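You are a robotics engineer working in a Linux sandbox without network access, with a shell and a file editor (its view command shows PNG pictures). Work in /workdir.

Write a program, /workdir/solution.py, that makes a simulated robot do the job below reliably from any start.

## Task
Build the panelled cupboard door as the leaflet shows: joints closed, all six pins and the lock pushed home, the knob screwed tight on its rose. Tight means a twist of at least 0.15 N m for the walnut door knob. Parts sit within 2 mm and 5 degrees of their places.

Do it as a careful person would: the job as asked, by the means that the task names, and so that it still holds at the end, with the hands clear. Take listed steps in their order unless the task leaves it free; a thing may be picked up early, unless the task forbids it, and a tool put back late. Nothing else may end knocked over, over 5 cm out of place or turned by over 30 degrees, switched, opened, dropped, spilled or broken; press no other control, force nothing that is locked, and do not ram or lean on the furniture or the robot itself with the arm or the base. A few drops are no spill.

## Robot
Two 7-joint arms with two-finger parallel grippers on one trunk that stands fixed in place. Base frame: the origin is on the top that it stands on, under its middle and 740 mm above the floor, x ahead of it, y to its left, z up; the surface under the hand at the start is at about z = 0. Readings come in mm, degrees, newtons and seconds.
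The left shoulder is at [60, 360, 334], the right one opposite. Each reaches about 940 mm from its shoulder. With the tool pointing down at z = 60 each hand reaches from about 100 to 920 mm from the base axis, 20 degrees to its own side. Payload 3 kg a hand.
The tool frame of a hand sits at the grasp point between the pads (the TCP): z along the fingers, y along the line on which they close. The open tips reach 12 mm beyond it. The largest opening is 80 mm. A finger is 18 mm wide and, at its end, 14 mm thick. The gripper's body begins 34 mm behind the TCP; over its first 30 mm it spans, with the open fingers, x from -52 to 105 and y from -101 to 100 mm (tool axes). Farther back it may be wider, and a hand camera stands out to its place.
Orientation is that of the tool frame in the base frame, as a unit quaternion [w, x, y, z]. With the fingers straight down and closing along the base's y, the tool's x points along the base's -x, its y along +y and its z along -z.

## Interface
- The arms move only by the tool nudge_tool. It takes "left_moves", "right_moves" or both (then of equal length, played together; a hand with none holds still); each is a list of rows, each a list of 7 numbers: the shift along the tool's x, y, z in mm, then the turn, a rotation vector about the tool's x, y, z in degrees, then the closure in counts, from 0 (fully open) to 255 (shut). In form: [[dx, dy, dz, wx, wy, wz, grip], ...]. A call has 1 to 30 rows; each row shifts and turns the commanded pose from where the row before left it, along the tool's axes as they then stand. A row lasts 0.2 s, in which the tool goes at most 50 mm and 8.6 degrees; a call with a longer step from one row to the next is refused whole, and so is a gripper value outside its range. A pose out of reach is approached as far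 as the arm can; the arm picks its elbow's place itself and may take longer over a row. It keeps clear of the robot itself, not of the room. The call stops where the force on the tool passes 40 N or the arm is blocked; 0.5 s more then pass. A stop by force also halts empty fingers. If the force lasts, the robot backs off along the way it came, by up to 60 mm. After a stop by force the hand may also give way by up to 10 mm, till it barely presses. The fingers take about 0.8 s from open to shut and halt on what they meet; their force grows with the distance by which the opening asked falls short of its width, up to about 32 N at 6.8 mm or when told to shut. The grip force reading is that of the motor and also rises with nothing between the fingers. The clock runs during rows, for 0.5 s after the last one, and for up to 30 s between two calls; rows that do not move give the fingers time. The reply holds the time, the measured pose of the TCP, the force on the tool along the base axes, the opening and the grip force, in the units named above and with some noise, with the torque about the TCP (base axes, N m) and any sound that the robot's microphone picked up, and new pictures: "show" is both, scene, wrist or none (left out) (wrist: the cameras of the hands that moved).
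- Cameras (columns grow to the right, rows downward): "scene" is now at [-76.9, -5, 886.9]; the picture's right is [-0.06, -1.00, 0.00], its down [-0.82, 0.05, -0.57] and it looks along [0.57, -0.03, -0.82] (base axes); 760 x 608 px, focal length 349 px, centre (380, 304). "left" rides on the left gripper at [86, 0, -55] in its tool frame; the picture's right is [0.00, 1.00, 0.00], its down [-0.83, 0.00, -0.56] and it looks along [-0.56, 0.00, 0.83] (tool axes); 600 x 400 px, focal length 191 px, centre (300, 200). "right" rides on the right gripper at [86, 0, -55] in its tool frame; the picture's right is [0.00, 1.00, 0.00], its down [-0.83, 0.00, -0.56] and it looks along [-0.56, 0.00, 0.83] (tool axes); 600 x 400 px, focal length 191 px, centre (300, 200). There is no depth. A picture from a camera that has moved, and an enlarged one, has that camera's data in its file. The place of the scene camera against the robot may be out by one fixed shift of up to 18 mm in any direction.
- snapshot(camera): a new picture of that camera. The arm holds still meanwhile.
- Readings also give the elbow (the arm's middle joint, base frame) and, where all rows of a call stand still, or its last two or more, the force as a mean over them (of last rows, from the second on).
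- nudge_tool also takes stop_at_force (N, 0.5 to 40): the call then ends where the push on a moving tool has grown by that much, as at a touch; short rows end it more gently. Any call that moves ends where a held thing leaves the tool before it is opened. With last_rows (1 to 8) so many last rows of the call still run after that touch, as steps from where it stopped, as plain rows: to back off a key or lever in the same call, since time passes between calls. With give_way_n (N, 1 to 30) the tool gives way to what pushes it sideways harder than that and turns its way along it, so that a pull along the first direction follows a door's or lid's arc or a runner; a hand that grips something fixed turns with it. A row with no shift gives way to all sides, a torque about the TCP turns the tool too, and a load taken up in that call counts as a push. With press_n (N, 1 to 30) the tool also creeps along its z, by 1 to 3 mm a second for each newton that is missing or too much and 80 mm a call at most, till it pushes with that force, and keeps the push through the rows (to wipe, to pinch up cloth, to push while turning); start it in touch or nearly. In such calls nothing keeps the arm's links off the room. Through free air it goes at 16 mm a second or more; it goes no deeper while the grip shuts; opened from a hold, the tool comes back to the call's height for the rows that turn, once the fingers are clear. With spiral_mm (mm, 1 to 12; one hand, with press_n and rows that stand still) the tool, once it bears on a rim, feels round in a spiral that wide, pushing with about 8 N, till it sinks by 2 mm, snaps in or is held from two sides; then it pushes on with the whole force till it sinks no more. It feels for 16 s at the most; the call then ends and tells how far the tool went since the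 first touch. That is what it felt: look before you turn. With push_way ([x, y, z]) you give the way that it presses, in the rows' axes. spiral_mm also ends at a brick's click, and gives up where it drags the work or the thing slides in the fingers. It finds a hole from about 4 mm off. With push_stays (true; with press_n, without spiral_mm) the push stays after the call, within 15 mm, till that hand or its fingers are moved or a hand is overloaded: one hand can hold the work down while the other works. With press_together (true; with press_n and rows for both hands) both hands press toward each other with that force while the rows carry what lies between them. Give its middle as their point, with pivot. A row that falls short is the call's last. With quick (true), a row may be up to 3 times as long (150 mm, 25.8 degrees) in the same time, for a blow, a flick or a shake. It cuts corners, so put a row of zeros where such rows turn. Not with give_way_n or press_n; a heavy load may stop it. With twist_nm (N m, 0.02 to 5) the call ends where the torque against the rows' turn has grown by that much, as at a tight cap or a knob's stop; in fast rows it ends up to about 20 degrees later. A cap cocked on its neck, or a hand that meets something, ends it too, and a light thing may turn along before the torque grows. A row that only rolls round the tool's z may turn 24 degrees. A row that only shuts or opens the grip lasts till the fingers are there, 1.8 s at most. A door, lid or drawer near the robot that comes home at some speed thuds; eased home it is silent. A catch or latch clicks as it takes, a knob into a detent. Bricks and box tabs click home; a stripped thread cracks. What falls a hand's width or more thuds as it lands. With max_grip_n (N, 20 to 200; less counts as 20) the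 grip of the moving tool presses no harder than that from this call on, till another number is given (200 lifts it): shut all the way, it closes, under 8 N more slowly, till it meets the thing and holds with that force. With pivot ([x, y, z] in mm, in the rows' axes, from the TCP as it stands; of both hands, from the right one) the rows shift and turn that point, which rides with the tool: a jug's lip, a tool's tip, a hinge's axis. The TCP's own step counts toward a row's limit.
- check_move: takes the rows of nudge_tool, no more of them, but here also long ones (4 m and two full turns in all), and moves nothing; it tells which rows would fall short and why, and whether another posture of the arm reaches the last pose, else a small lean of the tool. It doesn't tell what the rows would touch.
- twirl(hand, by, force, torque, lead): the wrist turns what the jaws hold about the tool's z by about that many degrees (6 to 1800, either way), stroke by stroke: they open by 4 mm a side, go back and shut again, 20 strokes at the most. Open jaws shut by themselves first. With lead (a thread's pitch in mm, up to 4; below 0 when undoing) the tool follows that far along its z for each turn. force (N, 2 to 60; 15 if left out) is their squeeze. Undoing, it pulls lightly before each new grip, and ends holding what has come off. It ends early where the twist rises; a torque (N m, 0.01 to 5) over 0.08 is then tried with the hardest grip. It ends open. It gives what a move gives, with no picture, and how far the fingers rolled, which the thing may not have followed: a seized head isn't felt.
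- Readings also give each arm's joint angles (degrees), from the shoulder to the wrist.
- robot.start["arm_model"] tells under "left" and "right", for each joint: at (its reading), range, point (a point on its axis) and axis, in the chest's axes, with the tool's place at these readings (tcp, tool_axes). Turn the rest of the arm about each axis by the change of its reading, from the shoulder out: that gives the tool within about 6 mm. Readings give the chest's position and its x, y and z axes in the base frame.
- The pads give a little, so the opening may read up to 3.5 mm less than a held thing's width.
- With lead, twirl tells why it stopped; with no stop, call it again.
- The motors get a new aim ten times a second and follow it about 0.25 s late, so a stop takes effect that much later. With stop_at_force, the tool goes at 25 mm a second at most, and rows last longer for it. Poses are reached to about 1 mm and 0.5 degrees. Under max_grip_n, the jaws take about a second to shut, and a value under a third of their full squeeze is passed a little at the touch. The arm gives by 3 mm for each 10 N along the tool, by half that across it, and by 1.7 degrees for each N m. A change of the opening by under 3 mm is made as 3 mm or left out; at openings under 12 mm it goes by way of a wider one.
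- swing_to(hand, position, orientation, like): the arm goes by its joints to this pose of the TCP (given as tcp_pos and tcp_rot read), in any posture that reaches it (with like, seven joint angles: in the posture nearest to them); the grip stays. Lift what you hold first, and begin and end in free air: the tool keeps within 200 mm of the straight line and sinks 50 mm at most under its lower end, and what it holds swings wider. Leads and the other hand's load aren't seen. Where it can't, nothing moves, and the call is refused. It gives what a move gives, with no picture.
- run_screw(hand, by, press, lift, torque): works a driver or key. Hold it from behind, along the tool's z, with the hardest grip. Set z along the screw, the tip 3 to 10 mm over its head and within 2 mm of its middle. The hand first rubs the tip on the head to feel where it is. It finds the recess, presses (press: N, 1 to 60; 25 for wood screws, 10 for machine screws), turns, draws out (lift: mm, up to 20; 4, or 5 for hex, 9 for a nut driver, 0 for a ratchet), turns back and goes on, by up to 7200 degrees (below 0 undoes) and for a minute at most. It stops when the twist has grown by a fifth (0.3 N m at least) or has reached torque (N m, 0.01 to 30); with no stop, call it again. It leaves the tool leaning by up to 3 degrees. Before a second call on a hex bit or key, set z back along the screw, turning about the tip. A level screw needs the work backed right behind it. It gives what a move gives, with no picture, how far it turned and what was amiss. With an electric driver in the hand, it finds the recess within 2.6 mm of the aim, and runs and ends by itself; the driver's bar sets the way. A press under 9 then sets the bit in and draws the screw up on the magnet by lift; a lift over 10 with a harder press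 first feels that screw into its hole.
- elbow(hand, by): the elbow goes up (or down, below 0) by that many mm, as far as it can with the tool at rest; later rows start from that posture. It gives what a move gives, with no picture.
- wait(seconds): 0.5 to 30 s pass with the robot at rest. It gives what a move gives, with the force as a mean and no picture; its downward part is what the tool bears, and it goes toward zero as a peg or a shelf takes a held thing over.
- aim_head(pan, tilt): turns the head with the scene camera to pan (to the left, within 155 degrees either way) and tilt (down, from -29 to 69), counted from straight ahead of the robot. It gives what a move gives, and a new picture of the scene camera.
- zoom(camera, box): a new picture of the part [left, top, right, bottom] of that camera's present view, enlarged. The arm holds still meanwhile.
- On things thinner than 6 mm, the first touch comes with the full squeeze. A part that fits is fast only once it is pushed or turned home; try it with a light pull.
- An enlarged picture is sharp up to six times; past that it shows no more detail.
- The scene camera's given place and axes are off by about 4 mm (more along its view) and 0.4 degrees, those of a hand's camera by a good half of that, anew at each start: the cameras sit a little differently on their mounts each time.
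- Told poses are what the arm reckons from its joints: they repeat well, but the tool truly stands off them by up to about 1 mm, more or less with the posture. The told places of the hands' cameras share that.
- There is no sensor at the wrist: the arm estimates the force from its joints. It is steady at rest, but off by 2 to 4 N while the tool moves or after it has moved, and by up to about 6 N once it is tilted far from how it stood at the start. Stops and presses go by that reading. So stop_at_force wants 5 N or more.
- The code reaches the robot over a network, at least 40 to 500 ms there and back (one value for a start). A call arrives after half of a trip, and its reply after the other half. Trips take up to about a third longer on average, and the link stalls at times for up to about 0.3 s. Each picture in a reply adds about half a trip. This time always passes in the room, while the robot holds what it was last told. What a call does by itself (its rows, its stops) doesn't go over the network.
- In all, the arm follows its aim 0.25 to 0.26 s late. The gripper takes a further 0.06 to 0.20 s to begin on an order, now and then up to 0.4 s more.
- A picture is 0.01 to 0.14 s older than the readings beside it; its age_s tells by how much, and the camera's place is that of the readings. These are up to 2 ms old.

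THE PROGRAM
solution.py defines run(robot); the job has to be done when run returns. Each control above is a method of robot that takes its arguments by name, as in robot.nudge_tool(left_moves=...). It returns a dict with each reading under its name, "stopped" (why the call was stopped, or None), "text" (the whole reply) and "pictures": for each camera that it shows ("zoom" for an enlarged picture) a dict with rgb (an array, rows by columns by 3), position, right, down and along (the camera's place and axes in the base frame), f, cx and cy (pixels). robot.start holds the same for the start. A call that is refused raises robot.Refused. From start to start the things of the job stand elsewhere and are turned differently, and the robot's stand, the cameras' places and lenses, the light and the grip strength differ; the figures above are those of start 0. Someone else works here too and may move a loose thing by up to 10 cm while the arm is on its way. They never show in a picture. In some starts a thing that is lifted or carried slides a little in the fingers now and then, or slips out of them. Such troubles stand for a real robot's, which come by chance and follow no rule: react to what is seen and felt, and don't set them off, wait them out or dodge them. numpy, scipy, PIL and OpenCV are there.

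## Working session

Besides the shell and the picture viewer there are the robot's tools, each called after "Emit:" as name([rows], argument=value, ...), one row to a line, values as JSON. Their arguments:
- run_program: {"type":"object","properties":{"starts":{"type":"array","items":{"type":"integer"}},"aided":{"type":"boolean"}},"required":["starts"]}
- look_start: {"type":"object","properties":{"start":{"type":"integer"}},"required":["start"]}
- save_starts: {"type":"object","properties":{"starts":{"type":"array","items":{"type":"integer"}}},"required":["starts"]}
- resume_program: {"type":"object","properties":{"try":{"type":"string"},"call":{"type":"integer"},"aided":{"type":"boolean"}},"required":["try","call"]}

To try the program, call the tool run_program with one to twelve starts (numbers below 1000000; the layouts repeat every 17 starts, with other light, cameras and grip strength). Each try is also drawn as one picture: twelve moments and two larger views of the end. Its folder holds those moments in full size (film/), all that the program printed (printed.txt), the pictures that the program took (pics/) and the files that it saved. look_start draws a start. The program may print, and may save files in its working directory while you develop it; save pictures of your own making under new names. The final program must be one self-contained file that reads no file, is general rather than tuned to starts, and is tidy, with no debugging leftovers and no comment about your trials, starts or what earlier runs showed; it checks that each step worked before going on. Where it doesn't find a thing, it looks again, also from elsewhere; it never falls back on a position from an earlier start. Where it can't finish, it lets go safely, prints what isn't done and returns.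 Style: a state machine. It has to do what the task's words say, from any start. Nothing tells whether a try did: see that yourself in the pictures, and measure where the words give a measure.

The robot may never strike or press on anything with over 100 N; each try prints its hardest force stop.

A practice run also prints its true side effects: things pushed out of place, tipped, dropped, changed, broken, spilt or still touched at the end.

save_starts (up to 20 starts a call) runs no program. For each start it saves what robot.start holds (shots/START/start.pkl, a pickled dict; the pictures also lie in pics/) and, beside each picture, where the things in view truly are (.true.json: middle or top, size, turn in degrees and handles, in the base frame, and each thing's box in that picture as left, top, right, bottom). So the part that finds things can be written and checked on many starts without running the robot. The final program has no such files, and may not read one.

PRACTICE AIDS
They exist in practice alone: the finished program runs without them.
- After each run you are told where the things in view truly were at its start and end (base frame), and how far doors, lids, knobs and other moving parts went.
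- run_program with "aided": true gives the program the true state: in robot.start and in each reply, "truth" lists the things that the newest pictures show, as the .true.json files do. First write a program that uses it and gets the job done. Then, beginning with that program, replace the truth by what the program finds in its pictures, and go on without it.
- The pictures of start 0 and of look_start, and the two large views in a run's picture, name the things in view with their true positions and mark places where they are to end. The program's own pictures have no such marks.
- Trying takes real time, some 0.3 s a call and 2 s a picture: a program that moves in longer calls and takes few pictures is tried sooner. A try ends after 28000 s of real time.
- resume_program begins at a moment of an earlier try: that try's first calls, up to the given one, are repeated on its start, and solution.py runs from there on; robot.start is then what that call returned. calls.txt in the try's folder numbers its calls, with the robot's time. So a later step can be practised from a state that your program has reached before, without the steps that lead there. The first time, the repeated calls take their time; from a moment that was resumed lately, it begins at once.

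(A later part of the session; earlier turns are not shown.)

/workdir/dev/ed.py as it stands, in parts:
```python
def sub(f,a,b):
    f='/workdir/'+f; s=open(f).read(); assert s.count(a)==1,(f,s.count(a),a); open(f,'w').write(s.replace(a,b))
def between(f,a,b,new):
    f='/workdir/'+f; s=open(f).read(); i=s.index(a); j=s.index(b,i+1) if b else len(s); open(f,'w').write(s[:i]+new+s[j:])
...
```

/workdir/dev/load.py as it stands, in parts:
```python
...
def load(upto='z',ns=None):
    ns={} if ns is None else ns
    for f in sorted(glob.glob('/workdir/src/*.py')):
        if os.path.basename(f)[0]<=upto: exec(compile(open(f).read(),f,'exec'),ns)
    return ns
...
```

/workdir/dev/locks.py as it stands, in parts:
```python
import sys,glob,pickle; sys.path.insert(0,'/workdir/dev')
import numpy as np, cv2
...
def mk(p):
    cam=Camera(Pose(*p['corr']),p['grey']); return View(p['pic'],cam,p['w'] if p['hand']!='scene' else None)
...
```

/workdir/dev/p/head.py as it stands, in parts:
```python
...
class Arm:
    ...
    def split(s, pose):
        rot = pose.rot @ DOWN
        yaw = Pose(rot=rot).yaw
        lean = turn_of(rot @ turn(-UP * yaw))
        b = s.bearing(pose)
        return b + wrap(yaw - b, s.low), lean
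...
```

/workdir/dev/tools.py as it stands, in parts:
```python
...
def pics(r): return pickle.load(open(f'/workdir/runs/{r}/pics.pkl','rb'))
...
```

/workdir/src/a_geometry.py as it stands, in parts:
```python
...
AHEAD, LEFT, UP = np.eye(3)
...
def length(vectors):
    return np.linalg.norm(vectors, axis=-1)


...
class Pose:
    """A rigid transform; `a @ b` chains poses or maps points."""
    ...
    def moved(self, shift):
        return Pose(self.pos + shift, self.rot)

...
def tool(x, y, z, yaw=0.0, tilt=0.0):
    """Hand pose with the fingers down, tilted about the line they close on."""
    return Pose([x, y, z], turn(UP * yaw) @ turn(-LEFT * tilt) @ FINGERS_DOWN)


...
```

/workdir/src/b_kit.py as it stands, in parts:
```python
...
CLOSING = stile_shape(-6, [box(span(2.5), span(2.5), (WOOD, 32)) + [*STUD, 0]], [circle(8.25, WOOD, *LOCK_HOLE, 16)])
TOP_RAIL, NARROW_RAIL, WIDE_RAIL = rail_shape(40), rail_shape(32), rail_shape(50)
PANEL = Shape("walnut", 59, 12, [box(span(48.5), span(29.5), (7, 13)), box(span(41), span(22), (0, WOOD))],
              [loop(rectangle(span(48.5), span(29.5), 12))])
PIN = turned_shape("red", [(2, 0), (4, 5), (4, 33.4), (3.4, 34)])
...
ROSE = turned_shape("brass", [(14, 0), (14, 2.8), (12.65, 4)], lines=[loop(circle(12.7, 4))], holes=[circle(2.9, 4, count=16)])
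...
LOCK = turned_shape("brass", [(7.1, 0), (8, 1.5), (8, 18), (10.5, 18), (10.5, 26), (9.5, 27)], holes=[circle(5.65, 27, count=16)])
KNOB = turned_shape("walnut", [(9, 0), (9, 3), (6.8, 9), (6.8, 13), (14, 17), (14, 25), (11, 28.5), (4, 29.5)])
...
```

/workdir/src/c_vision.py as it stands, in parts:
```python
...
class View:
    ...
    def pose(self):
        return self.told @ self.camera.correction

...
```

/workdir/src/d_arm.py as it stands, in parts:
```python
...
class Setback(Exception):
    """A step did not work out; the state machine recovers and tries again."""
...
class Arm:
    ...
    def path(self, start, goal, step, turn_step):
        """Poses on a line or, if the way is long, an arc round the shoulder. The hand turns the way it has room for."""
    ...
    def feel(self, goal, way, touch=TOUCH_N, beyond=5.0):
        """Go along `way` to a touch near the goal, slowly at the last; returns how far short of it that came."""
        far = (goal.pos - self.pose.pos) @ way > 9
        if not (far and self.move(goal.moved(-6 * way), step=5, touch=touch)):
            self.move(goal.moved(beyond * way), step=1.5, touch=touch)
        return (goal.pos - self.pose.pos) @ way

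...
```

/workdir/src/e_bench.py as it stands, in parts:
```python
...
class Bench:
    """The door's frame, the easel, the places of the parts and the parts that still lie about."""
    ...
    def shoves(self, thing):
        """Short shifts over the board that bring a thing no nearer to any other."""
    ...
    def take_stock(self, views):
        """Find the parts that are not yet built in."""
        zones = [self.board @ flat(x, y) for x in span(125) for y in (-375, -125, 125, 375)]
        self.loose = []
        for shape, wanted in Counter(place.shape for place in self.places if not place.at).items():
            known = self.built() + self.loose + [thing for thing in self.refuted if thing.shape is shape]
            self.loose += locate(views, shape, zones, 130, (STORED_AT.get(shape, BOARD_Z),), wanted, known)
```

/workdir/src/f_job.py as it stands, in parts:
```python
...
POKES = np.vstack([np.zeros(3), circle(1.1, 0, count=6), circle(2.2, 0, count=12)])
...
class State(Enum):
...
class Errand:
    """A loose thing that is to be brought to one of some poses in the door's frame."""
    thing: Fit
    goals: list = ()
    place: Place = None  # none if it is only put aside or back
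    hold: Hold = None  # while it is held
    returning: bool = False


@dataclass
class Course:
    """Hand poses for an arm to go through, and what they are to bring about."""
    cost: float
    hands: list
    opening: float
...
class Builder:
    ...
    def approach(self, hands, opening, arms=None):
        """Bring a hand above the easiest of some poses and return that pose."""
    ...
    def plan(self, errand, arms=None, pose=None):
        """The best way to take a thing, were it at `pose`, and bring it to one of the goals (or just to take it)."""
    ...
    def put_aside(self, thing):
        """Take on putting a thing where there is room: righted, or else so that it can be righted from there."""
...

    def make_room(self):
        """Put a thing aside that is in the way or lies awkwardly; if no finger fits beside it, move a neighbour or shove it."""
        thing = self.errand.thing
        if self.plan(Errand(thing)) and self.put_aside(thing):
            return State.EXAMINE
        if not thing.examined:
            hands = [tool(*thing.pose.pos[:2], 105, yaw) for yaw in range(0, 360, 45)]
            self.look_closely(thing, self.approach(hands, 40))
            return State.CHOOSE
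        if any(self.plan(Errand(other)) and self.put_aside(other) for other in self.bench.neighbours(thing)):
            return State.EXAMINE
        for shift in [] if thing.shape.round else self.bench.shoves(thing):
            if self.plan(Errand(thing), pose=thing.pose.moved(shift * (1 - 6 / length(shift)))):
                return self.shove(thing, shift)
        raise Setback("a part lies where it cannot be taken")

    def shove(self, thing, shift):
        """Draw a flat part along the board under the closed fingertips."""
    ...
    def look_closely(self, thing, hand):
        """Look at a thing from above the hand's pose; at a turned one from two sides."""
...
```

```bash
cd /workdir && sed -n 351,700p src/f_job.py; cat dev/p/log.py; cat dev/build.py; cat dev/ed.py
```

```text
    def shove(self, thing, shift):
        """Draw a flat part along the board under the closed fingertips."""
        top = thing.pose @ [0, 0, WOOD] + UP * TIP
        hand = self.approach([tool(*top, thing.pose.yaw + yaw) for yaw in range(0, 360, 90)], 0)
        if abs(self.arm.feel(hand, -UP)) > 4:
            raise Setback("the part to be shoved is not under the fingers")
        self.arm.send(self.arm.rows([self.arm.pose.moved(shift)], 3, 8, 1), press_n=8)
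        return State.SURVEY

    def find_again(self, views, thing):
        """Refine a thing's pose from close by."""
        shape, bench = thing.shape, self.bench
        others = bench.built() + [other for other in bench.loose if other is not thing]
        heights = floors(shape, thing.pose.pos[2])
        found = locate(views, shape, [thing.pose], 8, heights[:1])
        if not found or found[0].support < 0.72:
            found = locate(views, shape, [thing.pose], 35, heights, known=others)
        if not found:
            bench.refuted.append(Fit(shape, thing.pose, 1.0))
            raise Setback("a part is not where it was seen")
        pose = found[0].pose
        if found[0].toppled or (pose.tilt > 3 and not shape.round):
            pose = fit(views, shape, pose, (8, 8, 8, 20, 20, 8)).pose
        alike = not shape.round and shape is not CLOSING
        thing.pose = pose @ HALF_TURN if alike and abs(wrap(pose.yaw - thing.pose.yaw)) > 90 else pose

    def find_groove(self, rail, hover, groove):
        """Look at both sides of a rail and turn its frame so that the groove is where the door has it."""
        striped = {1: 0.05, -1: 0.05}
        for side in striped:
            wish = hover.moved(rail.pose.rot @ [0, 115 * side, 0] - 40 * hover.rot[:, 0])
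            view = self.observe(wish, rail.pose @ rail.shape.corners, rail.pose @ grown(rail.shape.corners, 20))
            self.find_again([view], rail)
            _, aside, above = rail.pose.inv @ view.pose.pos
            if side * aside - rail.shape.width / 2 > 0.25 * above:
                striped[side] = stripes(view, rail)
        if max(striped.values()) < 1.5 * min(striped.values()):
            raise Setback("the rail's groove could not be made out")
        if max(striped, key=striped.get) != groove:
            rail.pose = rail.pose @ HALF_TURN

    def look_closely(self, thing, hand):
        """Look at a thing from above the hand's pose; at a turned one from two sides."""
        shape, corners = thing.shape, thing.pose @ thing.shape.corners
        turns = (-80 * np.sign(self.arm.roll(hand)), 0) if shape.round else (0,)
        views = [self.observe(hover(hand, shape, turned), corners, grown(corners, 30)) for turned in turns][::-1]
        self.find_again(views, thing)
        if shape is LOCK and not thing.toppled:
            thing.pose = along_slot(views, thing.pose)
        if shape is ROSE and not on_peg(thing.pose) and max(chamfer(view, thing.pose) for view in views) < 0.08:
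            thing.pose = thing.pose @ shape.turned(AHEAD * 180)
        thing.examined = True

    def examine(self):
        """Look at the thing from close by, just before it is taken."""
        errand, thing = self.errand, self.errand.thing
        self.use(self.course.arm)
        if errand.place and errand.place.groove:
            self.find_groove(thing, hover(self.course.hands[0], thing.shape), errand.place.groove)
            if not self.take_on(replace(errand, goals=errand.goals[:1])):
                return State.MAKE_ROOM
            self.use(self.course.arm)
        self.look_closely(thing, self.course.hands[0])
        self.course = self.plan(self.errand, [self.arm])
        return State.GRASP if self.course else State.CHOOSE

    def grasp(self):
        arm, errand, hold = self.arm, self.errand, self.course.hold
        arm.grip(hold.width + PLAY)
        self.go_above(hold.hand)
        self.descend(hold.hand.moved(UP * 5 * hold.grounded))
        if hold.grounded and arm.feel(hold.hand, -UP, beyond=3) > 3:
            raise Setback("the fingers met something on their way down")
        arm.grip(0)
        if not arm.holds(hold.width):
            raise Setback("the jaws did not close on the part")
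        self.bench.loose.remove(errand.thing)
        miss = (arm.pose.pos - hold.hand.pos) * [1, 1, not hold.grounded] @ hold.hand.rot
        errand.goals, errand.hold = [self.course.goal], replace(hold, hand=hold.hand @ Pose(miss * [1, 0, 1]))
        return State.CARRY

    def check_hold(self):
        """See whether the thing has slid in the fingers."""
        arm, hold, shape = self.arm, self.errand.hold, self.errand.thing.shape
        if not self.holding():
            raise Setback("the part slipped out of the fingers")
        hand, held = arm.pose, arm.pose @ hold.grip.inv
        view = arm.look(grown(held @ shape.corners, 15))
        spread = (1.5, 0.3, 6, 0.5, 0.5, 1) if shape.round else (6, 0.5, 4, 1, 6, 1)
        shifts = [(0, 0, 0), (0, 0, 4), (0, 0, 8), (6, 0, 0), (-6, 0, 0)]
        unmoved, *others = (fit([view], shape, held.moved(hand.rot @ shift), spread, WIDE_REACHES[2:], hand.rot) for shift in shifts)
        seen = max([unmoved, *others], key=lambda one: one.support + 0.1 * (one is unmoved))
        slide = held.inv @ seen.pose
        if seen.support > 0.7 and (length(slide @ shape.middle - shape.middle) > 2.5 or length(turn_of(slide.rot)) > 4):
            hold.hand = hold.part @ seen.pose.inv @ hand

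    def carry(self):
        """Carry the thing above its goal, then see how it sits in the fingers and just where its hole is."""
        arm, errand, shape = self.arm, self.errand, self.errand.thing.shape
        hand, aims = self.bench.door @ errand.goals[0] @ errand.hold.grip, errand.place and shape.round
        self.go_above(tool(*hand.pos, heading(hand)) if aims else hand)
        self.check_hold()
        if aims:
            stile = self.stile_under(errand.place)
            view = arm.look(self.bench.door @ self.bench.place_of(stile).at @ grown(stile.corners, 8))
            view.hide([arm.pose @ errand.hold.grip.inv @ solid for solid in shape.solids])
            self.align(view, stile)
        return State.SET_DOWN

    def lower(self, hand):
        """Lower the held thing to the hand's pose, and on to its home in a hole; returns whether it got there."""
        place, shape = self.errand.place, self.errand.thing.shape
        if self.arm.feel(hand, -UP) > (1.8 if shape.round else 7):
            return False
        if place and shape in (PIN, ROSE, LOCK) and hand.tilt > 170:
            return self.arm.feel(hand.moved(place.home.pos - place.start.pos), -UP, beyond=2) < 8
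        return True

    def set_down(self):
        """Lower the thing until it is felt to bear; on the rim of a hole, try again a little aside."""
        arm, errand, place, shape = self.arm, self.errand, self.errand.place, self.errand.thing.shape
        hand, width = self.bench.door @ errand.goals[0] @ errand.hold.grip, errand.hold.width
        self.closed = self.closed and not place
        self.go_above(hand)
        for shift in POKES if shape.round else POKES[:1]:
            if shift.any():
                height = max(arm.pose.pos[2], hand.pos[2] + 2) + 3
                arm.move(arm.pose.at_height(height), hand.moved(shift).at_height(height), step=10)
            if self.lower(hand.moved(shift)):
                break
        else:
            raise Setback("the part did not go down to its place")
        if not self.holding():
            raise Setback("the part slipped out of the fingers")
        errand.hold = None
        if place:
            place.at = place.home if shape.round else place.start
        if place and shape is KNOB:
            return State.SCREW
        arm.grip(width + PLAY)
        return State.INSPECT if place else State.SURVEY

    # -- Getting a part home --------------------------------------------------

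    def inspect(self):
        """See how far the part is from home, and what will get it there."""
        bench, place, shape = self.bench, self.place, self.place.shape
        stile, (x, y, _) = bench.place_of(self.stile_under(place)), place.home.pos
        stops = [(x, y, 100)] if shape.round else [(100, y / 2, 165), (place.start.pos[0] + 35, y, 70), (x, y, 70)]
        course = self.best([Course(0, [bench.door @ tool(*stop, yaw) for stop in stops], 40) for yaw in (0, 180)])
        if not course:
            raise Setback("the door is out of reach")
        self.use(course.arm)
        part = bench.door @ np.vstack([pose @ shape.corners for pose in (place.home, place.at)])
        both = np.vstack([part, bench.door @ stile.at @ stile.shape.corners])
        view = self.observe(course.hands[0], part if shape.round else both, grown(both, 10))
        in_sight = view.open.copy()
        self.align(view, stile.shape)
        view.open = in_sight
        seen = self.find_sunk(view) if shape.round else self.find_in_lane(view)
        if seen.support < FOUND:
            place.at = None
            raise Setback(f"the {place.name} is not at its place")
        place.at = bench.door.inv @ seen.pose
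        out, aside, high = place.at.pos - place.home.pos
        if shape is KNOB and (high > 3.5 or not place.tight):
            return State.SCREW
        if shape in (PIN, ROSE, LOCK) and high > 1.5:
            return State.PRESS
        if shape is LOCK and abs(place.at.yaw) > 2:
            return State.TURN_LOCK
        if not shape.round and place.joint_gap > (1.0 if shape is PANEL else 0.8):
            grippable = {PANEL: out > 70, CLOSING: out > 24 and abs(aside) > 0.5}.get(shape, True)
            return State.GUIDE if grippable else State.PUSH
        place.done = True
        return State.SURVEY

    def find_sunk(self, view):
        place = self.place
        view.floor = DOOR_Z + (3 if place.shape is KNOB else -1)
        starts = (self.bench.door @ place.home.moved(UP * high) for high in (0, 3, 6, 9, 12))
        seen = max((fit([view], place.shape, start, (0.4, 0.4, 4, 1, 1, 1), (2, 2, 1.2, 0.8)) for start in starts),
                   key=lambda one: one.support)
        return replace(seen, pose=along_slot([view], seen.pose)) if place.shape is LOCK else seen

    def find_in_lane(self, view):
        place, door = self.place, self.bench.door
        for other in self.bench.places:
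            if other.done and not other.shape.round and other.shape is not PANEL and place.shape is not CLOSING:
                view.hide([door @ other.at @ solid for solid in other.shape.solids])
        starts = (door @ place.home.moved(AHEAD * out) for out in np.arange(0, place.start.pos[0] - place.home.pos[0] + 8, 6))
        return max((fit([view], place.shape, start, (6, 3, 0.7, 0.5, 0.5, 3), WIDE_REACHES[2:], door.rot) for start in starts),
                   key=lambda one: one.evidence)

    def guide(self):
        """Take the part where it lies, line it up and slide it toward home as far as the fingers can follow."""
        arm, place, shape, door = self.arm, self.place, self.place.shape, self.bench.door
        grip = {PANEL: flat(25, 0), CLOSING: flat(0, 17, 0, 90)}.get(shape, Pose()) @ tool(0, 0, GRIP_HEIGHT.get(shape, 15))
        lying = place.at.levelled(BOARD_Z)
        hand = self.approach([door @ lying @ grip @ way for way in (Pose(), HALF_TURN)], shape.width + PLAY, [arm])
        self.descend(hand)
        arm.grip(0)
        if not arm.holds(shape.width):
            raise Setback(f"the jaws did not close on the {place.name}")
        grip, inward = (door @ lying).inv @ hand, -door.rot[:, 0]
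        end = place.home.moved(AHEAD * {PANEL: 57, CLOSING: 30}.get(shape, 0))
        back = place.start if abs(lying.pos[1] - end.pos[1]) > 2.5 or shape is CLOSING else lying
        try:
            for aside in (0, 0.9, -0.9, 1.8, -1.8):
                line = door @ end.moved(LEFT * aside) @ grip
                out = max((line.pos - arm.pose.pos) @ inward + 3 * bool(aside), back.pos[0] - end.pos[0] if not aside else 0)
                arm.move(line.moved(-inward * out), step=5, touch=TOUCH_N + 2)
                if arm.feel(line, inward, beyond=4 * (shape not in (PANEL, CLOSING))) < 3:
                    break
        finally:
            arm.grip(shape.width + PLAY)
        return State.INSPECT

    def push_part(self, place, frame, opening, beyond):
        """Push a part home with the fingers' edges, against the x axis of a frame given in the door's."""
        edge, home = ((frame.inv @ pose @ place.shape.corners)[:, 0].max() for pose in (place.at, place.home))
        frame = self.bench.door @ frame
        hand = self.approach([frame @ tool(edge + PAD + 7, 0, 0, yaw) for yaw in (0, 180)], opening, [self.arm])
        self.descend(hand)
        inward = -frame.rot[:, 0]
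        self.arm.feel(hand.moved(inward * (edge + 7 - home)), inward, beyond=beyond)
        self.arm.move(self.arm.pose.moved(-5 * inward))

    def push(self):
        place = self.place
        opening, beyond = (20, 1) if place.shape is PANEL else (FULL_OPENING, 4)
        self.push_part(place, place.home.at_height(25), opening, beyond)
        return State.INSPECT

    def press(self):
        """Press a part home with the closed fingertips."""
        place = self.place
        top = self.bench.door @ place.home @ [0, 0, place.shape.height + TIP]
        opening = 12 * (place.shape is ROSE)
        hand = self.approach([tool(*top, self.bench.door.yaw + yaw) for yaw in range(0, 360, 90)], opening, [self.arm])
        if self.arm.feel(hand, -UP, FIRM_N, 10) > 6:
            place.at = None
            raise Setback(f"the {place.name} is stuck and has to come out again")
        return State.INSPECT

    def take_in_place(self):
        """Shut the jaws on a turned part that sits at its place."""
        arm, place, door = self.arm, self.place, self.bench.door
        centre = door @ place.at @ [0, 0, GRIP_HEIGHT[place.shape]]
        self.descend(self.approach([tool(*centre, door.yaw + yaw) for yaw in (0, 180)], place.shape.width + PLAY, [arm]))
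        arm.grip(0)
        if not arm.holds(place.shape.width):
            raise Setback(f"the jaws did not close on the {place.name}")

    def turn_lock(self):
        """Turn the lock in its hole until the key slot runs across the stile."""
        self.take_in_place()
        self.arm.move(self.arm.pose @ flat(0, 0, 0, self.place.at.yaw))
        self.arm.grip(LOCK.width + PLAY)
        return State.INSPECT

    def screw(self):
        """Turn the knob down on its stud until the twist says that it is tight; a cocked one is first undone."""
        arm, place = self.arm, self.place
        if not arm.holds(KNOB.width):
            self.take_in_place()
        if place.tight:
            arm.readings.update(self.robot.twirl(hand=arm.side, by=-720, force=40, lead=-KNOB_LEAD))
        for _ in range(6):
            arm.readings.update(self.robot.twirl(hand=arm.side, by=1800, force=15, torque=KNOB_TWIST, lead=KNOB_LEAD))
            if arm.readings["stopped"]:
                break
        place.tight = "rose to the torque" in (arm.readings["stopped"] or "")
        arm.grip(KNOB.width + 14)
        if not place.tight:
            raise Setback("the knob did not come tight")
        return State.INSPECT

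    def measure_door(self):
        """See where the closing stile stands against the hanging stile."""
        bench, closing = self.bench, self.bench.place_of(CLOSING)
        stops = [(100, 0, 175), (160, 0, 70), (124, -125, 70), (124, 125, 70)]
        course = self.best([Course(0, [bench.door @ tool(*stop, yaw) for stop in stops], 40) for yaw in (0, 180)])
        self.use(course.arm if course else self.arm)
        both = bench.door @ np.vstack([HANGING.corners, closing.home @ CLOSING.corners])
        view = self.observe(course.hands[0] if course else bench.door @ tool(*stops[0]), both, grown(both, 10))
        self.align(view, HANGING)
        closing.at = bench.door.inv @ self.find_stile(view, closing)
        return closing

    def close_up(self):
        """Pins and knob drag the door about: push it back against the fence when a joint has opened, and at the end."""
        closing = self.measure_door()
        if closing.joint_gap > 1.2 or not self.place:
            blockers = self.bench.blockers(closing)
            if blockers:
                self.errand = Errand(blockers[0])
                return State.MAKE_ROOM
            self.push_part(closing, flat(0, 10, 34), 20, 10)
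            closing.at = closing.home
        self.closed = True
        return State.CHOOSE

    def square_up(self):
        """The joints have some play: push the closing stile along until the door is square."""
        closing = self.measure_door()
        aside = closing.at.pos[1]
        self.square = abs(aside) < 0.6
        if self.square:
            return State.FINISH
        self.push_part(closing, closing.home.at_height(25) @ flat(0, 0, 0, 90 * np.sign(aside)), 0, 0.3)
        return State.SQUARE_UP

    # -- When things go wrong, and at the end ---------------------------------

    def let_go(self):
        """Lower what is held until it bears, open the jaws and draw the hand clear."""
        arm, errand = self.arm, self.errand
        held = self.holding()
        if errand:
            errand.hold = None
        if held:
            arm.feel(arm.pose.at_height(TIP), -UP)
        if arm.closure == 255:
            arm.grip(arm.opening + PLAY)
        self.travel(arm.pose.at_height(max(arm.pose.pos[2], 110)))

    def recover(self):
        """Put back what is still held and look at everything afresh."""
        errand = self.errand
        if self.holding() and not errand.returning:
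            self.errand = Errand(errand.thing, [self.bench.door.inv @ errand.hold.part], hold=errand.hold, returning=True)
            return State.CARRY
        self.let_go()
        return State.FIND_BOARD

    def finish(self):
        self.let_go()
        self.go_home()
        return State.END


def run(robot):
    Builder(robot).run()
import pickle,time,traceback
np.set_printoptions(precision=1,suppress=True,linewidth=200)
LOG=[];PICS=[];CUR={'state':'','truth':None,'b':None}
def say(*a):
    LOG.append(' '.join(str(x) for x in a))
def ps(p): return f"[{p.pos[0]:.1f} {p.pos[1]:.1f} {p.pos[2]:.1f} y{p.yaw:.1f} t{p.tilt:.0f}]"
NAME={globals()[k]:k for k in 'HANGING CLOSING TOP_RAIL NARROW_RAIL WIDE_RAIL PANEL PIN PIN_HEAD ROSE ROSE_BACK LOCK KNOB BOARD EASEL_FOOT FENCE RACK'.split()}
KEY={TOP_RAIL:'top door',NARROW_RAIL:'narrow door',WIDE_RAIL:'wide door',CLOSING:'closing',HANGING:'hanging',PANEL:'walnut panel',PIN:'joint pin',ROSE:'rose',LOCK:'lock',KNOB:'door knob'}
class Tap:
    def __init__(s,robot): s.r=robot; s.start=robot.start; s.Refused=robot.Refused; s.rd=dict(robot.start); s.n=0
    def __getattr__(s,n):
        f=getattr(s.r,n)
        def g(**k):
            s.n+=1
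            try: r=f(**k)
            except s.Refused as e: say('      REFUSED',n,str(e)[:200]); raise
            b=CUR['b']
            if n in('zoom','snapshot'):
                c=k['camera']; cam=b.scene if c=='scene' else b.arms[c=='right'].camera; d=b.bench.door
                PICS.append(dict(name=CUR['state'],hand=c,pic=list(r['pictures'].values())[0],w=s.rd.get(c+'_gripper_width'),truth=r.get('truth'),corr=(cam.correction.pos,cam.correction.rot),grey=cam.grey,door=d and (d.pos,d.rot)))
                say(f'      pic {len(PICS)-1} {c}')
                if r.get('truth') and d and c!='scene' and b.place:
                    sh=b.errand.thing.shape if CUR['state'].startswith(('examine','carry')) else b.place.shape
                    P=b.arm.pose.pos; T=[t for t in r['truth'] if KEY[sh] in t['name']]
                    if T:
                        t=min(T,key=lambda t:length((np.array(t['centre'])-P)[:2])); say(f"    true {(d.inv@np.array(t['centre'],float))[:2]} z{t['foot_top_z']} y{wrap(t['yaw']-90-d.yaw):.0f} t{t['tilt']}")
            elif n=='check_move':
                if 'short' in r['text']: say('      check',list(k)[0][0],r['text'][:130].replace('\n',' '))
            else:
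                s.rd.update(r); h=k.get('hand') or list(k)[0].split('_')[0]
                if h in('left','right'):
                    w,x,y,z=r[h+'_tcp_rot']; P=Pose(r[h+'_tcp_pos'],Rotation.from_quat([x,y,z,w]).as_matrix()); d=b.bench.door; P=d.inv@P if d else P
                    ex=[l for l in r['text'].split('\n') if l and not l.startswith(('stops so','left_','right_','clock','chest','head','left joints','right joints','stopped in'))]
                    st=(r['stopped'] or ''); st='TOUCH' if 'as much as was asked' in st else st
                    say(f"      #{s.n} {n[:5]} {h[0]} {P.pos} y{heading(P):.0f} w{r[h+'_gripper_width']} g{r[h+'_gripper_force']:.0f} F{np.array(r[h+'_ft_force'])} j3={r[h+'_joint angles'][2]:.0f} e{r[h+'_elbow'][2]:.0f}",st[:120],' | '.join(ex)[:160])
            return r
        return g
_fit=fit
def fit(views,shape,start,*a,**k):
    f=_fit(views,shape,start,*a,**k)
    if CUR.get('depth',0)==0 and CUR['b'].bench.door: CUR['fits'].append(f)
    return f
_locate=locate
def locate(views,shape,*a,**k):
    CUR['depth']=1
    try: F=_locate(views,shape,*a,**k)
    finally: CUR['depth']=0
    d=CUR['b'].bench.door or Pose()
    say('    loc',NAME[shape],*[f"{f.support:.2f}{ps(d.inv@f.pose)}" for f in F])
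    return F
def wrap_state(n):
    f=getattr(Builder,n)
    def g(self):
        CUR['state']=n+' '+(self.place.name if self.place else ''); CUR['fits']=[]; t=time.process_time(); d0=self.bench.door
        say(f"{n.upper()} {self.place.name if self.place else ''} t={self.arm.readings['clock']:.0f} call={self.robot.n}")
        try: return f(self)
        except Exception as e:
            say('  SETBACK' if isinstance(e,Setback) else '  ERROR '+traceback.format_exc(),e); raise
        finally:
            d=self.bench.door
            for s in dict.fromkeys(x.shape for x in CUR['fits']):
                F=sorted((x for x in CUR['fits'] if x.shape is s),key=lambda x:-x.evidence)[:2]
                say('    fit',NAME[s],*[f"{x.support:.2f}/{x.evidence:.0f}{ps(d.inv@x.pose)}" for x in F])
            if d0 and d is not d0: say('    door moved',ps(d0.inv@d),'now',ps(d))
            c=self.course
            if n in('choose','examine','make_room') and c and c.hold: say('    course',c.arm.side,f"{c.cost:.2f}",'grip',c.hold.grip.pos,round(heading(c.hold.hand)),'tilts',[round(180-h.tilt) for h in c.hands],'w',c.hold.width,'goal',c.goal and ps(c.goal))
            if n in('grasp','carry') and self.errand.hold: say('    grip',self.errand.hold.grip.pos,round(180-self.errand.hold.grip.tilt,1))
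            if n in('close_up','square_up'): say('    closing at',ps(self.bench.place_of(CLOSING).at))
            if n=='inspect' and self.place.at: say('    at',ps(self.place.at),'done' if self.place.done else '')
            if time.process_time()-t>2: say(f'    cpu {time.process_time()-t:.1f}')
            open('log.txt','w').write('\n'.join(LOG)+'\n')
    setattr(Builder,n,g)
for st in State:
    if st is not State.END: wrap_state(st.name.lower())
DONE=0; SKIP=()
def run(robot):
    tap=Tap(robot)
    if DONE:
        tap.start=dict(robot.start); tap.start['pictures']={s:robot.snapshot(camera=s)['pictures'][s] for s in('left','right')}
    b=CUR['b']=Builder(tap); t=time.time()
    if DONE:
        bal=View.balance
        View.balance=lambda s,p: bal(s,p if s.camera is b.scene else b.bench.door@box(range(-30,130,10),[-150,-140,-130,130,140,150],[9]))
    for i,p in enumerate(b.bench.places[:DONE]):
        if i not in SKIP: p.at,p.done=p.home,True
    try: b.run()
    finally:
        pickle.dump(PICS,open('pics.pkl','wb')); last=''; S={}
        for l in LOG:
            if l[0]!=' ': last=l
            if 'SETBACK' in l or 'ERROR' in l:
                m=l.strip()[-500:] if 'ERROR' in l else l.split('): ')[-1].replace('SETBACK','').strip()[:34]
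                S.setdefault(last.split(' t=')[0]+': '+m,[]).append(last.split('=')[-1])
        for k,v in S.items(): print(k,'@'+v[0],f'x{len(v)}'*(len(v)>1))
        print(f"real {time.time()-t:.0f} cpu {time.process_time():.0f}")
"""build.py [upto] [extra files...] -> solution.py"""
import sys,glob,os
upto=sys.argv[1] if len(sys.argv)>1 else 'z'
s=''.join(open(f).read() for f in sorted(glob.glob('/workdir/src/*.py')) if os.path.basename(f)[0]<=upto)
for f in sys.argv[2:]: s+='\n\n'+open(f).read()
open('/workdir/solution.py','w').write(s)
compile(s,'solution.py','exec'); print(len(s.split('\n')),'lines')
def sub(f,a,b):
    f='/workdir/'+f; s=open(f).read(); assert s.count(a)==1,(f,s.count(a),a); open(f,'w').write(s.replace(a,b))
def between(f,a,b,new):
    f='/workdir/'+f; s=open(f).read(); i=s.index(a); j=s.index(b,i+1) if b else len(s); open(f,'w').write(s[:i]+new+s[j:])
A,B,C,D,E,F=('src/'+n+'.py' for n in('a_geometry','b_kit','c_vision','d_arm','e_bench','f_job')); L='dev/p/log.py'
```

```bash
cd /workdir && ls runs | tail -12; cat dev/f.sh dev/st.sh; source dev/f.sh; dev/st.sh 031_start117 1 70 200
```

```text
027_start1
028_start1
029_start1
030_start1
031_start102
031_start103
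031_start104
031_start108
031_start111
031_start113
031_start114
031_start117
f () 
{ 
    grep -v "^      \|^    fit [BFRH]\|cpu\|loc BOARD\|loc EASEL\|door moved" runs/$1/log.txt | awk -v a=$2 -v b=$3 '/^[A-Z]/{match($0,/call=[0-9]+/); c=substr($0,RSTART+5,RLENGTH-5)+0} c>=a && c<=b' | grep -v "loc \($4\)" | sed 's/  */ /g; s/ t=[0-9]*//; s/\[ /[/g; s/call=/@/' | tr '\n' ';' | sed 's/;\([A-Z]\)/\n\1/g' | grep -v "^RECOVER\|^FIND\|^CHOOSE" | cut -c1-260;
    echo
}
#!/bin/bash
# st.sh run from to : one line per state
awk -v a=$2 -v b=$3 '/^[A-Z]/{match($0,/call=[0-9]+/); c=substr($0,RSTART+5,RLENGTH-5)+0} c>=a && c<=b' /workdir/runs/$1/log.txt | grep -v "^      \|^    fit\|cpu\|loc BOARD\|loc EASEL" | awk '/^[A-Z]/{s=$1} !(s=="SURVEY" && /loc/) && !(s=="CHOOSE" && /course/)' | sed 's/  */ /g; s/ t=[0-9]*//; s/\[ /[/g; s/ now .*//; s/call=/@/' | tr '\n' ';' | sed 's/;\([A-Z]\)/\n\1/g' | cut -c1-${4:-170} | grep -v "^CHOOSE\|^SURVEY"
CALIBRATE @7; loc HANGING 1.00[0.7 6.4 10.2 y-0.4 t0]; loc HANGING 0.98[-0.7 5.9 10.2 y-0.4 t1]; loc HANGING 0.97[-0.8 6.8 10.4 y-0.4 t0]; loc HANGING 0.95[-0.0 7.5 10.4 y-0.4 t0]; loc HANGING 1.00[3.
FIND_BOARD @34; door moved [0.1 -0.1 0.0 y-0.0 t0]
EXAMINE narrow rail @43; true [40.7 -185.3] z[9.0, 29.0] y-2 t0; loc NARROW_RAIL 1.00[40.2 -185.2 9.1 y-2.0 t0]; course right 0.08 grip [0. 0. 15.] -2 tilts [0, 0] w 32 goal [100.0 -5.0 9.0 y0.0 t0]
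GRASP narrow rail @47; grip [0. 0. 15.2] 0.0
CARRY narrow rail @52; true [100.2 -5.5] z[54.0, 75.0] y-0 t0; grip [0. 0. 15.2] 0.0
SET_DOWN narrow rail @55
INSPECT narrow rail @60; true [100.2 -5.5] z[9.0, 29.0] y-0 t0; door moved [-0.3 -0.2 0.1 y0.0 t0]; at [99.9 -4.8 9.0 y0.3 t0] 
GUIDE narrow rail @64;
```

```bash
cd /workdir && grep -n "MAKE_ROOM\|SETBACK" runs/031_start117/log.txt | head; dev/st.sh 031_start117 150 330 260
```

```text
266:MAKE_ROOM upper panel t=248 call=175
322:  SETBACK stopped in row 9 (right hand): the held thing left the tool; the commanded pose is now the measured one
349:MAKE_ROOM upper panel t=318 call=223
357:MAKE_ROOM upper panel t=332 call=230
420:  SETBACK the part did not go down to its place
445:MAKE_ROOM upper panel t=432 call=299
453:MAKE_ROOM upper panel t=444 call=306
493:MAKE_ROOM upper panel t=476 call=332
501:MAKE_ROOM upper panel t=489 call=339
541:MAKE_ROOM upper panel t=522 call=365
INSPECT wide rail @154; true [100.9 83.7] z[9.0, 29.0] y-0 t0; door moved [0.4 0.2 0.3 y0.1 t0]; at [100.3 83.9 9.1 y0.2 t0] 
GUIDE wide rail @158
INSPECT wide rail @167; true [62.5 83.6] z[9.0, 29.0] y-0 t0; door moved [-0.3 -0.0 0.0 y-0.0 t0]; at [62.2 84.2 9.0 y0.1 t0] done
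MAKE_ROOM upper panel @175; course right 0.18 grip [0. 0. 31.7] 0 tilts [0, 0] w 21.0 goal [260.0 100.0 9.0 y0.0 t0]
EXAMINE upper panel @177; true [227.6 11.2] z[9.0, 36.0] y66 t0; true [227.6 11.2] z[9.0, 36.0] y66 t0; loc LOCK 0.88[227.1 11.3 9.1 y-0.6 t1]; course right 0.17 grip [0. 0. 31.7] -24 tilts [0, 0] w 21.0 goal [260.0 100.0 9.0 y90.0 t0]
GRASP upper panel @184; grip [0. 0.2 31.3] 0.0
CARRY upper panel @189; true [260.8 99.1] z[54.0, 81.0] y90 t0; grip [0. 0.2 31.3] 0.0
SET_DOWN upper panel @192
EXAMINE upper panel @202; true [20.4 304.8] z[9.0, 29.0] y-4 t0; loc PANEL 1.00[20.6 304.9 8.8 y176.0 t0]; course right 0.17 grip [0. 0. 16.] -4 tilts [0, 0] w 59 goal [184.0 -45.0 9.0 y180.0 t0]
GRASP upper panel @206; grip [0.4 0. 16.1] 0.0
CARRY upper panel @211; SETBACK stopped in row 9 (right hand): the held thing left the tool; the commanded pose is; grip [0.4 0. 16.1] 0.0
RECOVER upper panel @213
FIND_BOARD upper panel @216; door moved [0.4 0.0 -0.1 y0.0 t0]
MAKE_ROOM upper panel @223; true [71.7 192.6] z[9.0, 29.0] y98 t0; loc PANEL 0.99[70.6 192.9 9.4 y98.2 t1]
MAKE_ROOM upper panel @230; course right 0.20 grip [0. 0. 34.] 0 tilts [0, 0] w 8 goal [200.0 125.0 9.0 y0.0 t0]
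EXAMINE upper panel @232; true [123.7 179.4] z[12.0, 46.0] y-0 t0; true [123.7 179.4] z[12.0, 46.0] y-0 t0; loc PIN 0.84[122.7 179.8 12.3 y-0.9 t1]; course right 0.04 grip [0. 0. 34.] -1 tilts [0, 0] w 8 goal [200.0 125.0 9.0 y0.0 t0]
GRASP upper panel @239; grip [0.1 0. 34.2] 0.0
CARRY upper panel @244; true [201.5 124.2] z[51.0, 85.0] y7 t0; grip [0.1 0. 34.2] 0.0
SET_DOWN upper panel @247; SETBACK the part did not go down to its place
RECOVER upper panel @287
CARRY upper panel @287; true [123.7 178.4] z[52.0, 86.0] y7 t1; grip [0.1 0. 34.2] 0.0
SET_DOWN upper panel @290
MAKE_ROOM upper panel @299; true [71.7 192.6] z[9.0, 29.0] y98 t0; loc PANEL 0.98[70.5 192.9 9.6 y98.2 t2]
MAKE_ROOM upper panel @306; course right 0.21 grip [0. 0. 34.] 0 tilts [0, 0] w 8 goal [200.0 125.0 9.0 y0.0 t0]
EXAMINE upper panel @308; true [123.7 179.4] z[12.0, 46.0] y6 t0; true [123.7 179.4] z[12.0, 46.0] y6 t0; loc PIN 0.89[123.4 180.1 12.4 y-0.6 t0]; course right 0.03 grip [0. 0. 34.] 0 tilts [0, 0] w 8 goal [200.0 125.0 9.0 y0.0 t0]
GRASP upper panel @315; grip [-0.3 0. 33.6] 0.0
CARRY upper panel @320; true [200.5 125.2] z[54.0, 88.0] y6 t0; grip [-0.3 0. 33.6] 0.0
SET_DOWN upper panel @323
```

```bash
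cd /workdir && dev/st.sh 031_start117 323 420 260; grep -n "loc PIN" runs/031_start117/log.txt | sed -n 8,40p | cut -c1-260
```

```text
SET_DOWN upper panel @323
MAKE_ROOM upper panel @332; true [71.7 192.6] z[9.0, 29.0] y98 t0; loc PANEL 1.00[70.5 192.9 9.5 y98.2 t2]
MAKE_ROOM upper panel @339; course right 0.20 grip [0. 0. 34.] 1 tilts [0, 0] w 8 goal [0.0 175.0 9.0 y0.0 t0]
EXAMINE upper panel @341; true [123.8 221.4] z[12.0, 46.0] y-0 t0; true [123.8 221.4] z[12.0, 46.0] y-0 t0; loc PIN 0.83[123.0 221.6 12.3 y-0.2 t1]; course right 0.02 grip [0. 0. 34.] 0 tilts [0, 0] w 8 goal [0.0 175.0 9.0 y0.0 t0]
GRASP upper panel @348; grip [0.1 0. 33.8] 0.0
CARRY upper panel @353; true [0.7 174.8] z[53.0, 87.0] y1 t0; grip [0.1 0. 33.8] 0.0
SET_DOWN upper panel @356
MAKE_ROOM upper panel @365; true [71.7 192.6] z[9.0, 29.0] y98 t0; loc PANEL 0.99[70.5 192.9 9.4 y98.2 t1]
MAKE_ROOM upper panel @372
EXAMINE upper panel @385; true [59.7 191.6] z[9.0, 29.0] y98 t0; loc PANEL 1.00[59.6 191.6 9.0 y98.0 t1]; course right 1.53 grip [28. 0. 16.] 98 tilts [0, 0] w 59 goal [184.0 -45.0 9.0 y0.0 t0]
GRASP upper panel @389; grip [28. 0. 16.5] 0.0
CARRY upper panel @394; true [182. -45.7] z[54.0, 74.0] y-0 t0; grip [28. 0. 16.5] 0.0
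SET_DOWN upper panel @397
INSPECT upper panel @402; true [184. -44.8] z[9.0, 29.0] y-0 t0; door moved [-0.7 0.2 0.1 y-0.0 t0]; at [183.8 -44.8 9.0 y-0.2 t0] 
GUIDE upper panel @406;
439:    loc PIN 1.00[122.7 263.9 11.6 y0.0 t1] 0.99[164.5 263.9 11.8 y0.1 t1] 0.99[122.5 179.9 11.7 y-0.4 t1] 0.99[122.5 222.0 11.7 y0.4 t1] 0.98[164.5 221.9 11.8 y0.4 t1] 0.95[164.6 179.9 11.8 y-0.2 t1]
462:    loc PIN 0.89[123.4 180.1 12.4 y-0.6 t0]
487:    loc PIN 0.99[164.5 264.0 11.8 y0.1 t1] 0.99[122.6 222.0 11.7 y0.4 t1] 0.99[122.7 263.9 11.6 y0.1 t1] 0.98[164.5 221.9 11.8 y0.4 t1] 0.95[164.6 180.0 11.8 y-0.2 t1] 0.91[196.2 126.0 12.0 y0.2 t1]
510:    loc PIN 0.83[123.0 221.6 12.3 y-0.2 t1]
535:    loc PIN 1.00[122.7 263.9 11.7 y0.1 t1] 0.99[164.5 264.0 11.8 y0.1 t1] 0.98[164.5 221.9 11.8 y0.4 t1] 0.96[164.6 179.9 11.8 y-0.3 t1] 0.91[-2.6 174.9 12.1 y-0.5 t1] 0.89[196.7 126.0 12.0 y0.2 t0]
561:    loc PIN 1.00[122.6 263.9 11.6 y0.0 t1] 0.99[164.4 263.9 11.8 y0.1 t1] 0.98[164.5 222.0 11.8 y0.4 t1] 0.95[164.5 180.0 11.8 y-0.2 t1] 0.91[-1.9 175.0 12.1 y-0.5 t0] 0.91[196.5 125.9 12.0 y0.2 t0]
643:    loc PIN 0.99[122.9 263.5 11.5 y0.0 t1] 0.96[164.9 263.6 11.6 y0.1 t1] 0.96[165.2 221.6 11.4 y0.4 t1] 0.96[165.2 179.7 11.4 y-0.2 t1] 0.89[196.9 125.7 11.9 y0.2 t1] 0.88[-2.0 174.6 11.9 y-0.4 t1]
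740:    loc PIN 1.00[122.6 263.9 11.5 y0.1 t1] 1.00[164.5 263.9 11.6 y0.1 t1] 0.99[164.6 180.0 11.7 y-0.2 t1] 0.98[164.9 222.0 11.4 y0.4 t1] 0.92[196.5 126.0 11.9 y0.2 t1] 0.88[-1.8 175.1 12.0 y-0.4 t0]
797:    loc PIN 1.00[122.7 263.6 11.6 y0.0 t1] 1.00[164.6 263.6 11.7 y0.1 t1] 0.98[164.8 221.7 11.8 y0.4 t1] 0.98[164.8 179.7 11.8 y-0.3 t1] 0.90[-1.1 174.7 12.1 y-0.4 t1] 0.89[197.0 125.7 12.0 y0.2 t0]
820:    loc PIN 0.84[124.3 263.1 12.5 y0.3 t1]
849:    loc PIN 1.00[74.3 37.0 11.6 y-0.5 t2] 0.98[164.3 179.9 11.9 y-0.3 t1] 0.98[164.6 221.9 11.6 y0.4 t1] 0.96[164.4 263.8 11.8 y0.1 t1] 0.88[196.8 125.9 12.0 y0.2 t0] 0.88[-2.4 175.0 12.1 y-0.4 t1]
862:    loc PIN 0.60[70.4 39.9 12.7 y-0.4 t8]
863:    loc PIN 0.90[67.9 38.0 28.8 y-0.4 t0]
900:    loc PIN 0.99[164.7 263.4 11.6 y0.1 t1] 0.98[165.1 179.5 11.4 y-0.3 t1] 0.96[165.0 221.5 11.4 y0.4 t1] 0.94[197.2 125.5 11.9 y0.2 t0] 0.93[-1.6 174.6 11.8 y-0.3 t1]
923:    loc PIN 0.82[165.7 263.3 12.5 y-0.4 t1]
958:    loc PIN 0.98[163.4 180.2 11.3 y-0.3 t1] 0.98[162.9 222.4 11.5 y0.4 t1] 0.95[196.2 126.5 11.8 y0.2 t1] 0.88[-3.3 174.6 11.6 y-0.5 t1]
981:    loc PIN 0.82[163.6 180.1 12.3 y-0.8 t1]
1017:    loc PIN 0.96[163.7 222.4 11.4 y0.4 t1] 0.90[196.2 126.4 11.7 y0.1 t0] 0.89[-2.8 174.8 11.8 y-0.4 t1]
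1040:    loc PIN 0.84[164.7 221.7 12.1 y0.8 t1]
1075:    loc PIN 0.92[-1.5 175.6 11.8 y-0.5 t1] 0.89[195.9 126.8 11.7 y0.2 t1]
1098:    loc PIN 0.90[-0.4 174.9 9.2 y-0.3 t0]
1133:    loc PIN 0.93[196.0 127.0 12.2 y0.1 t1]
1156:    loc PIN 0.90[198.9 126.2 9.7 y-0.1 t0]
```

```bash
cd /workdir && cp -r src tmp/src_031 && python3 - <<'EOF'
import sys; sys.path.insert(0,'/workdir/dev')
from ed import *
sub(F,'''    returning: bool = False

''','''    returning: bool = False

    @property
    def exact(self):
        """Whether the thing may have to find a hole or a stud."""
        return self.thing.shape.round and bool(self.place or self.returning)

''')
sub(F,"if self.arm.feel(hand, -UP) > (1.8 if shape.round else 7):","if self.arm.feel(hand, -UP) > (1.8 if self.errand.exact else 7):")
sub(F,"for shift in POKES if shape.round else POKES[:1]:","for shift in POKES if errand.exact else POKES[:1]:")
between(F,"    def make_room(self):","    def shove(",'''    def put_one_aside(self, things):
        return any(self.plan(Errand(thing)) and self.put_aside(thing) for thing in things)

    def make_room(self):
        """Put a thing aside that is in the way or lies awkwardly; if no finger fits beside it, move a neighbour or shove it."""
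        thing = self.errand.thing
        if self.put_one_aside([thing]):
            return State.EXAMINE
        if not thing.examined:
            hands = [tool(*thing.pose.pos[:2], 105, yaw) for yaw in range(0, 360, 45)]
            self.look_closely(thing, self.approach(hands, 40))
            return State.CHOOSE
        neighbours = self.bench.neighbours(thing)
        if self.put_one_aside(other for other in neighbours if other.shape is not PIN):
            return State.EXAMINE
        for shift in [] if thing.shape.round else self.bench.shoves(thing):
            if self.plan(Errand(thing), pose=thing.pose.moved(shift * (1 - 6 / length(shift)))):
                return self.shove(thing, shift)
        if self.put_one_aside(neighbours):
            return State.EXAMINE
        raise Setback("a part lies where it cannot be taken")

''')
EOF
cat dev/fake.py; cat dev/locks.py | head -30; ls dev dev/p
```

```text
from locks import *
np.set_printoptions(precision=1,suppress=True,linewidth=200)
class Fake:
    Refused=RuntimeError
    def __init__(s): s.start=pickle.load(open(sorted(glob.glob('/workdir/shots/*/start.pkl'))[0],'rb'))
    def check_move(s,**k): return {'text':'ok'}
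def builder(done,door=flat(439,45)):
    b=Builder(Fake()); b.bench.door=door; b.bench.easel=door@flat(-192,51)@EASEL
    for p in b.bench.places[:done]: p.at,p.done=p.home,True
    b.place=b.bench.places[done]; return b
import sys,glob,pickle; sys.path.insert(0,'/workdir/dev')
import numpy as np, cv2
src=''.join(open(f).read() for f in sorted(glob.glob('/workdir/src/*.py'))); exec(src)
def mk(p):
    cam=Camera(Pose(*p['corr']),p['grey']); return View(p['pic'],cam,p['w'] if p['hand']!='scene' else None)
def lock_sets():
    for f in sorted(glob.glob('/workdir/runs/0[12]*/pics.pkl')):
        if f<'/workdir/runs/018': continue
        P=pickle.load(open(f,'rb'))
        for i,p in enumerate(P):
            if p['name'] in('examine lock','inspect lock') and p['truth']:
                t=[t for t in p['truth'] if 'lock' in t['name']]
                if t: yield f.split('/')[-2],i,p,t[0]
if __name__=='__main__':
    pickle.dump(list(lock_sets()),open('/workdir/dev/locks.pkl','wb'))
dev:
base0.py
base1.py
build.py
cal0.py
ed.py
f.sh
fake.py
layouts.py
lg.sh
load.py
locks.pkl
locks.png
locks.py
locks2.py
p
rect.py
roses.pkl
roses.png
roses.py
roses2.py
sheet.py
sheet2.py
slides.py
st.sh
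t1.py
t10.py
t11.py
t12.py
t2.py
t3.py
t4.py
t5.py
t6.py
t7.py
t8.py
t9.py
tools.py

dev/p:
data1.py
done.py
done7.py
drop.py
force.py
head.py
log.py
probe1.py
probe2.py
reach1.py
tilt.py
```

```bash
cd /workdir && du -sh runs; df -h /workdir | tail -1; cat > dev/surv.py <<'EOF'
from locks import *
import time
np.set_printoptions(precision=1,suppress=True,linewidth=200)
KEY={TOP_RAIL:'top door',NARROW_RAIL:'narrow door',WIDE_RAIL:'wide door',CLOSING:'closing',PANEL:'walnut panel',PIN:'joint pin',ROSE:'rose',LOCK:'lock',KNOB:'door knob'}
def cases():
    out=[]
    for f in sorted(glob.glob('/workdir/runs/0*/pics.pkl')):
        if f<'/workdir/runs/018': continue
        P=pickle.load(open(f,'rb'))
        idx=[i for i,p in enumerate(P) if p['name'].startswith('survey')]
        if len(idx)>=2 and P[idx[0]]['name'].strip()=='survey' and P[idx[0]]['truth'] and len([t for t in P[idx[0]]['truth']+P[idx[1]]['truth'] if 'joint pin' in t['name']])>=6:
            out.append((f.split('/')[-2],P[idx[0]],P[idx[1]]))
    return out
if __name__=='__main__':
    import os
    if not os.path.exists('/workdir/dev/surv.pkl'): pickle.dump(cases(),open('/workdir/dev/surv.pkl','wb'))
    for name,a,b in pickle.load(open('/workdir/dev/surv.pkl','rb'))[int(sys.argv[1])::int(sys.argv[2])]:
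        bench=Bench(); bench.door=Pose(*a['door']); t0=time.process_time()
        bench.take_stock([mk(a),mk(b)])
        T={t['name']:t for t in a['truth']+b['truth']}; msg=[]
        for sh,k in KEY.items():
            for t in [t for t in T.values() if k in t['name'] and 'rack' not in t['name'] and 'peg' not in t['name'] and 'stud' not in t['name']]:
                F=[f for f in bench.loose if f.shape is sh]
                d=[length((f.pose@sh.middle-np.array(t['centre']))[:2]) for f in F]
                if not d or min(d)>6: msg.append(f"{t['name'][:14]} miss {[round(f.support,2) for f in F]}")
                elif F[int(np.argmin(d))].support<0.75: msg.append(f"{t['name'][:14]} {F[int(np.argmin(d))].support:.2f}")
        print(name,f"{time.process_time()-t0:.1f}s",*msg,flush=True)
EOF
cd dev && python3 surv.py 0 1 2>&1 | tail -50
```

```text
7.5G	runs
/dev/vda        252G  9.0G   73G  12% /
018_start0 12.5s brass knob ros 0.71 brass lock bar miss [0.65]
019_start0 12.1s brass lock bar miss [0.68]
019_start1 11.3s brass knob ros 0.65
019_start2 11.0s
019_start9 15.2s brass knob ros 0.70
023_start1 19.0s top door rail miss [0.58] narrow door ra 0.69 wide door rail miss [0.59] raised walnut  miss [0.71, 0.68] red joint pin miss [0.99, 0.89, 0.89, 0.87, 0.85, 0.77] brass knob ros 0.52 walnut door kn 0.67
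024_start12 14.1s
024_start15 11.6s
024_start3 13.5s
024_start4 15.4s
024_start5 15.8s brass knob ros 0.70 brass lock bar miss [0.67]
024_start7 13.6s
025_start10 13.7s brass lock bar 0.75
025_start11 14.3s
025_start12 15.8s
025_start13 16.1s brass knob ros 0.72
025_start14 18.2s
025_start16 17.5s
025_start6 15.9s
025_start8 16.6s brass knob ros 0.71
026_start1 21.0s top door rail miss [0.64] narrow door ra 0.64 wide door rail miss [0.58] raised walnut  0.69 brass knob ros 0.56
027_start1 20.7s top door rail miss [0.63] narrow door ra 0.64 wide door rail miss [0.59] raised walnut  0.70 brass knob ros 0.59
028_start1 19.9s top door rail miss [0.62] narrow door ra 0.64 wide door rail miss [0.59] raised walnut  0.70 brass knob ros 0.60
029_start1 19.2s top door rail miss [0.63] narrow door ra 0.65 wide door rail miss [0.59] raised walnut  0.69
030_start1 23.2s top door rail miss [0.64] narrow door ra miss [0.62] wide door rail miss [0.54] closing stile 0.72 raised walnut  miss [0.69, 0.67] brass knob ros miss [0.59] brass lock bar 0.56 walnut door kn miss [0.8]
031_start102 18.5s brass lock bar miss [0.7]
031_start103 17.2s
031_start104 14.3s brass knob ros 0.69
031_start108 13.9s
031_start111 14.0s
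031_start113 14.2s wide door rail miss [0.59]
031_start114 12.9s
031_start117 11.3s
```

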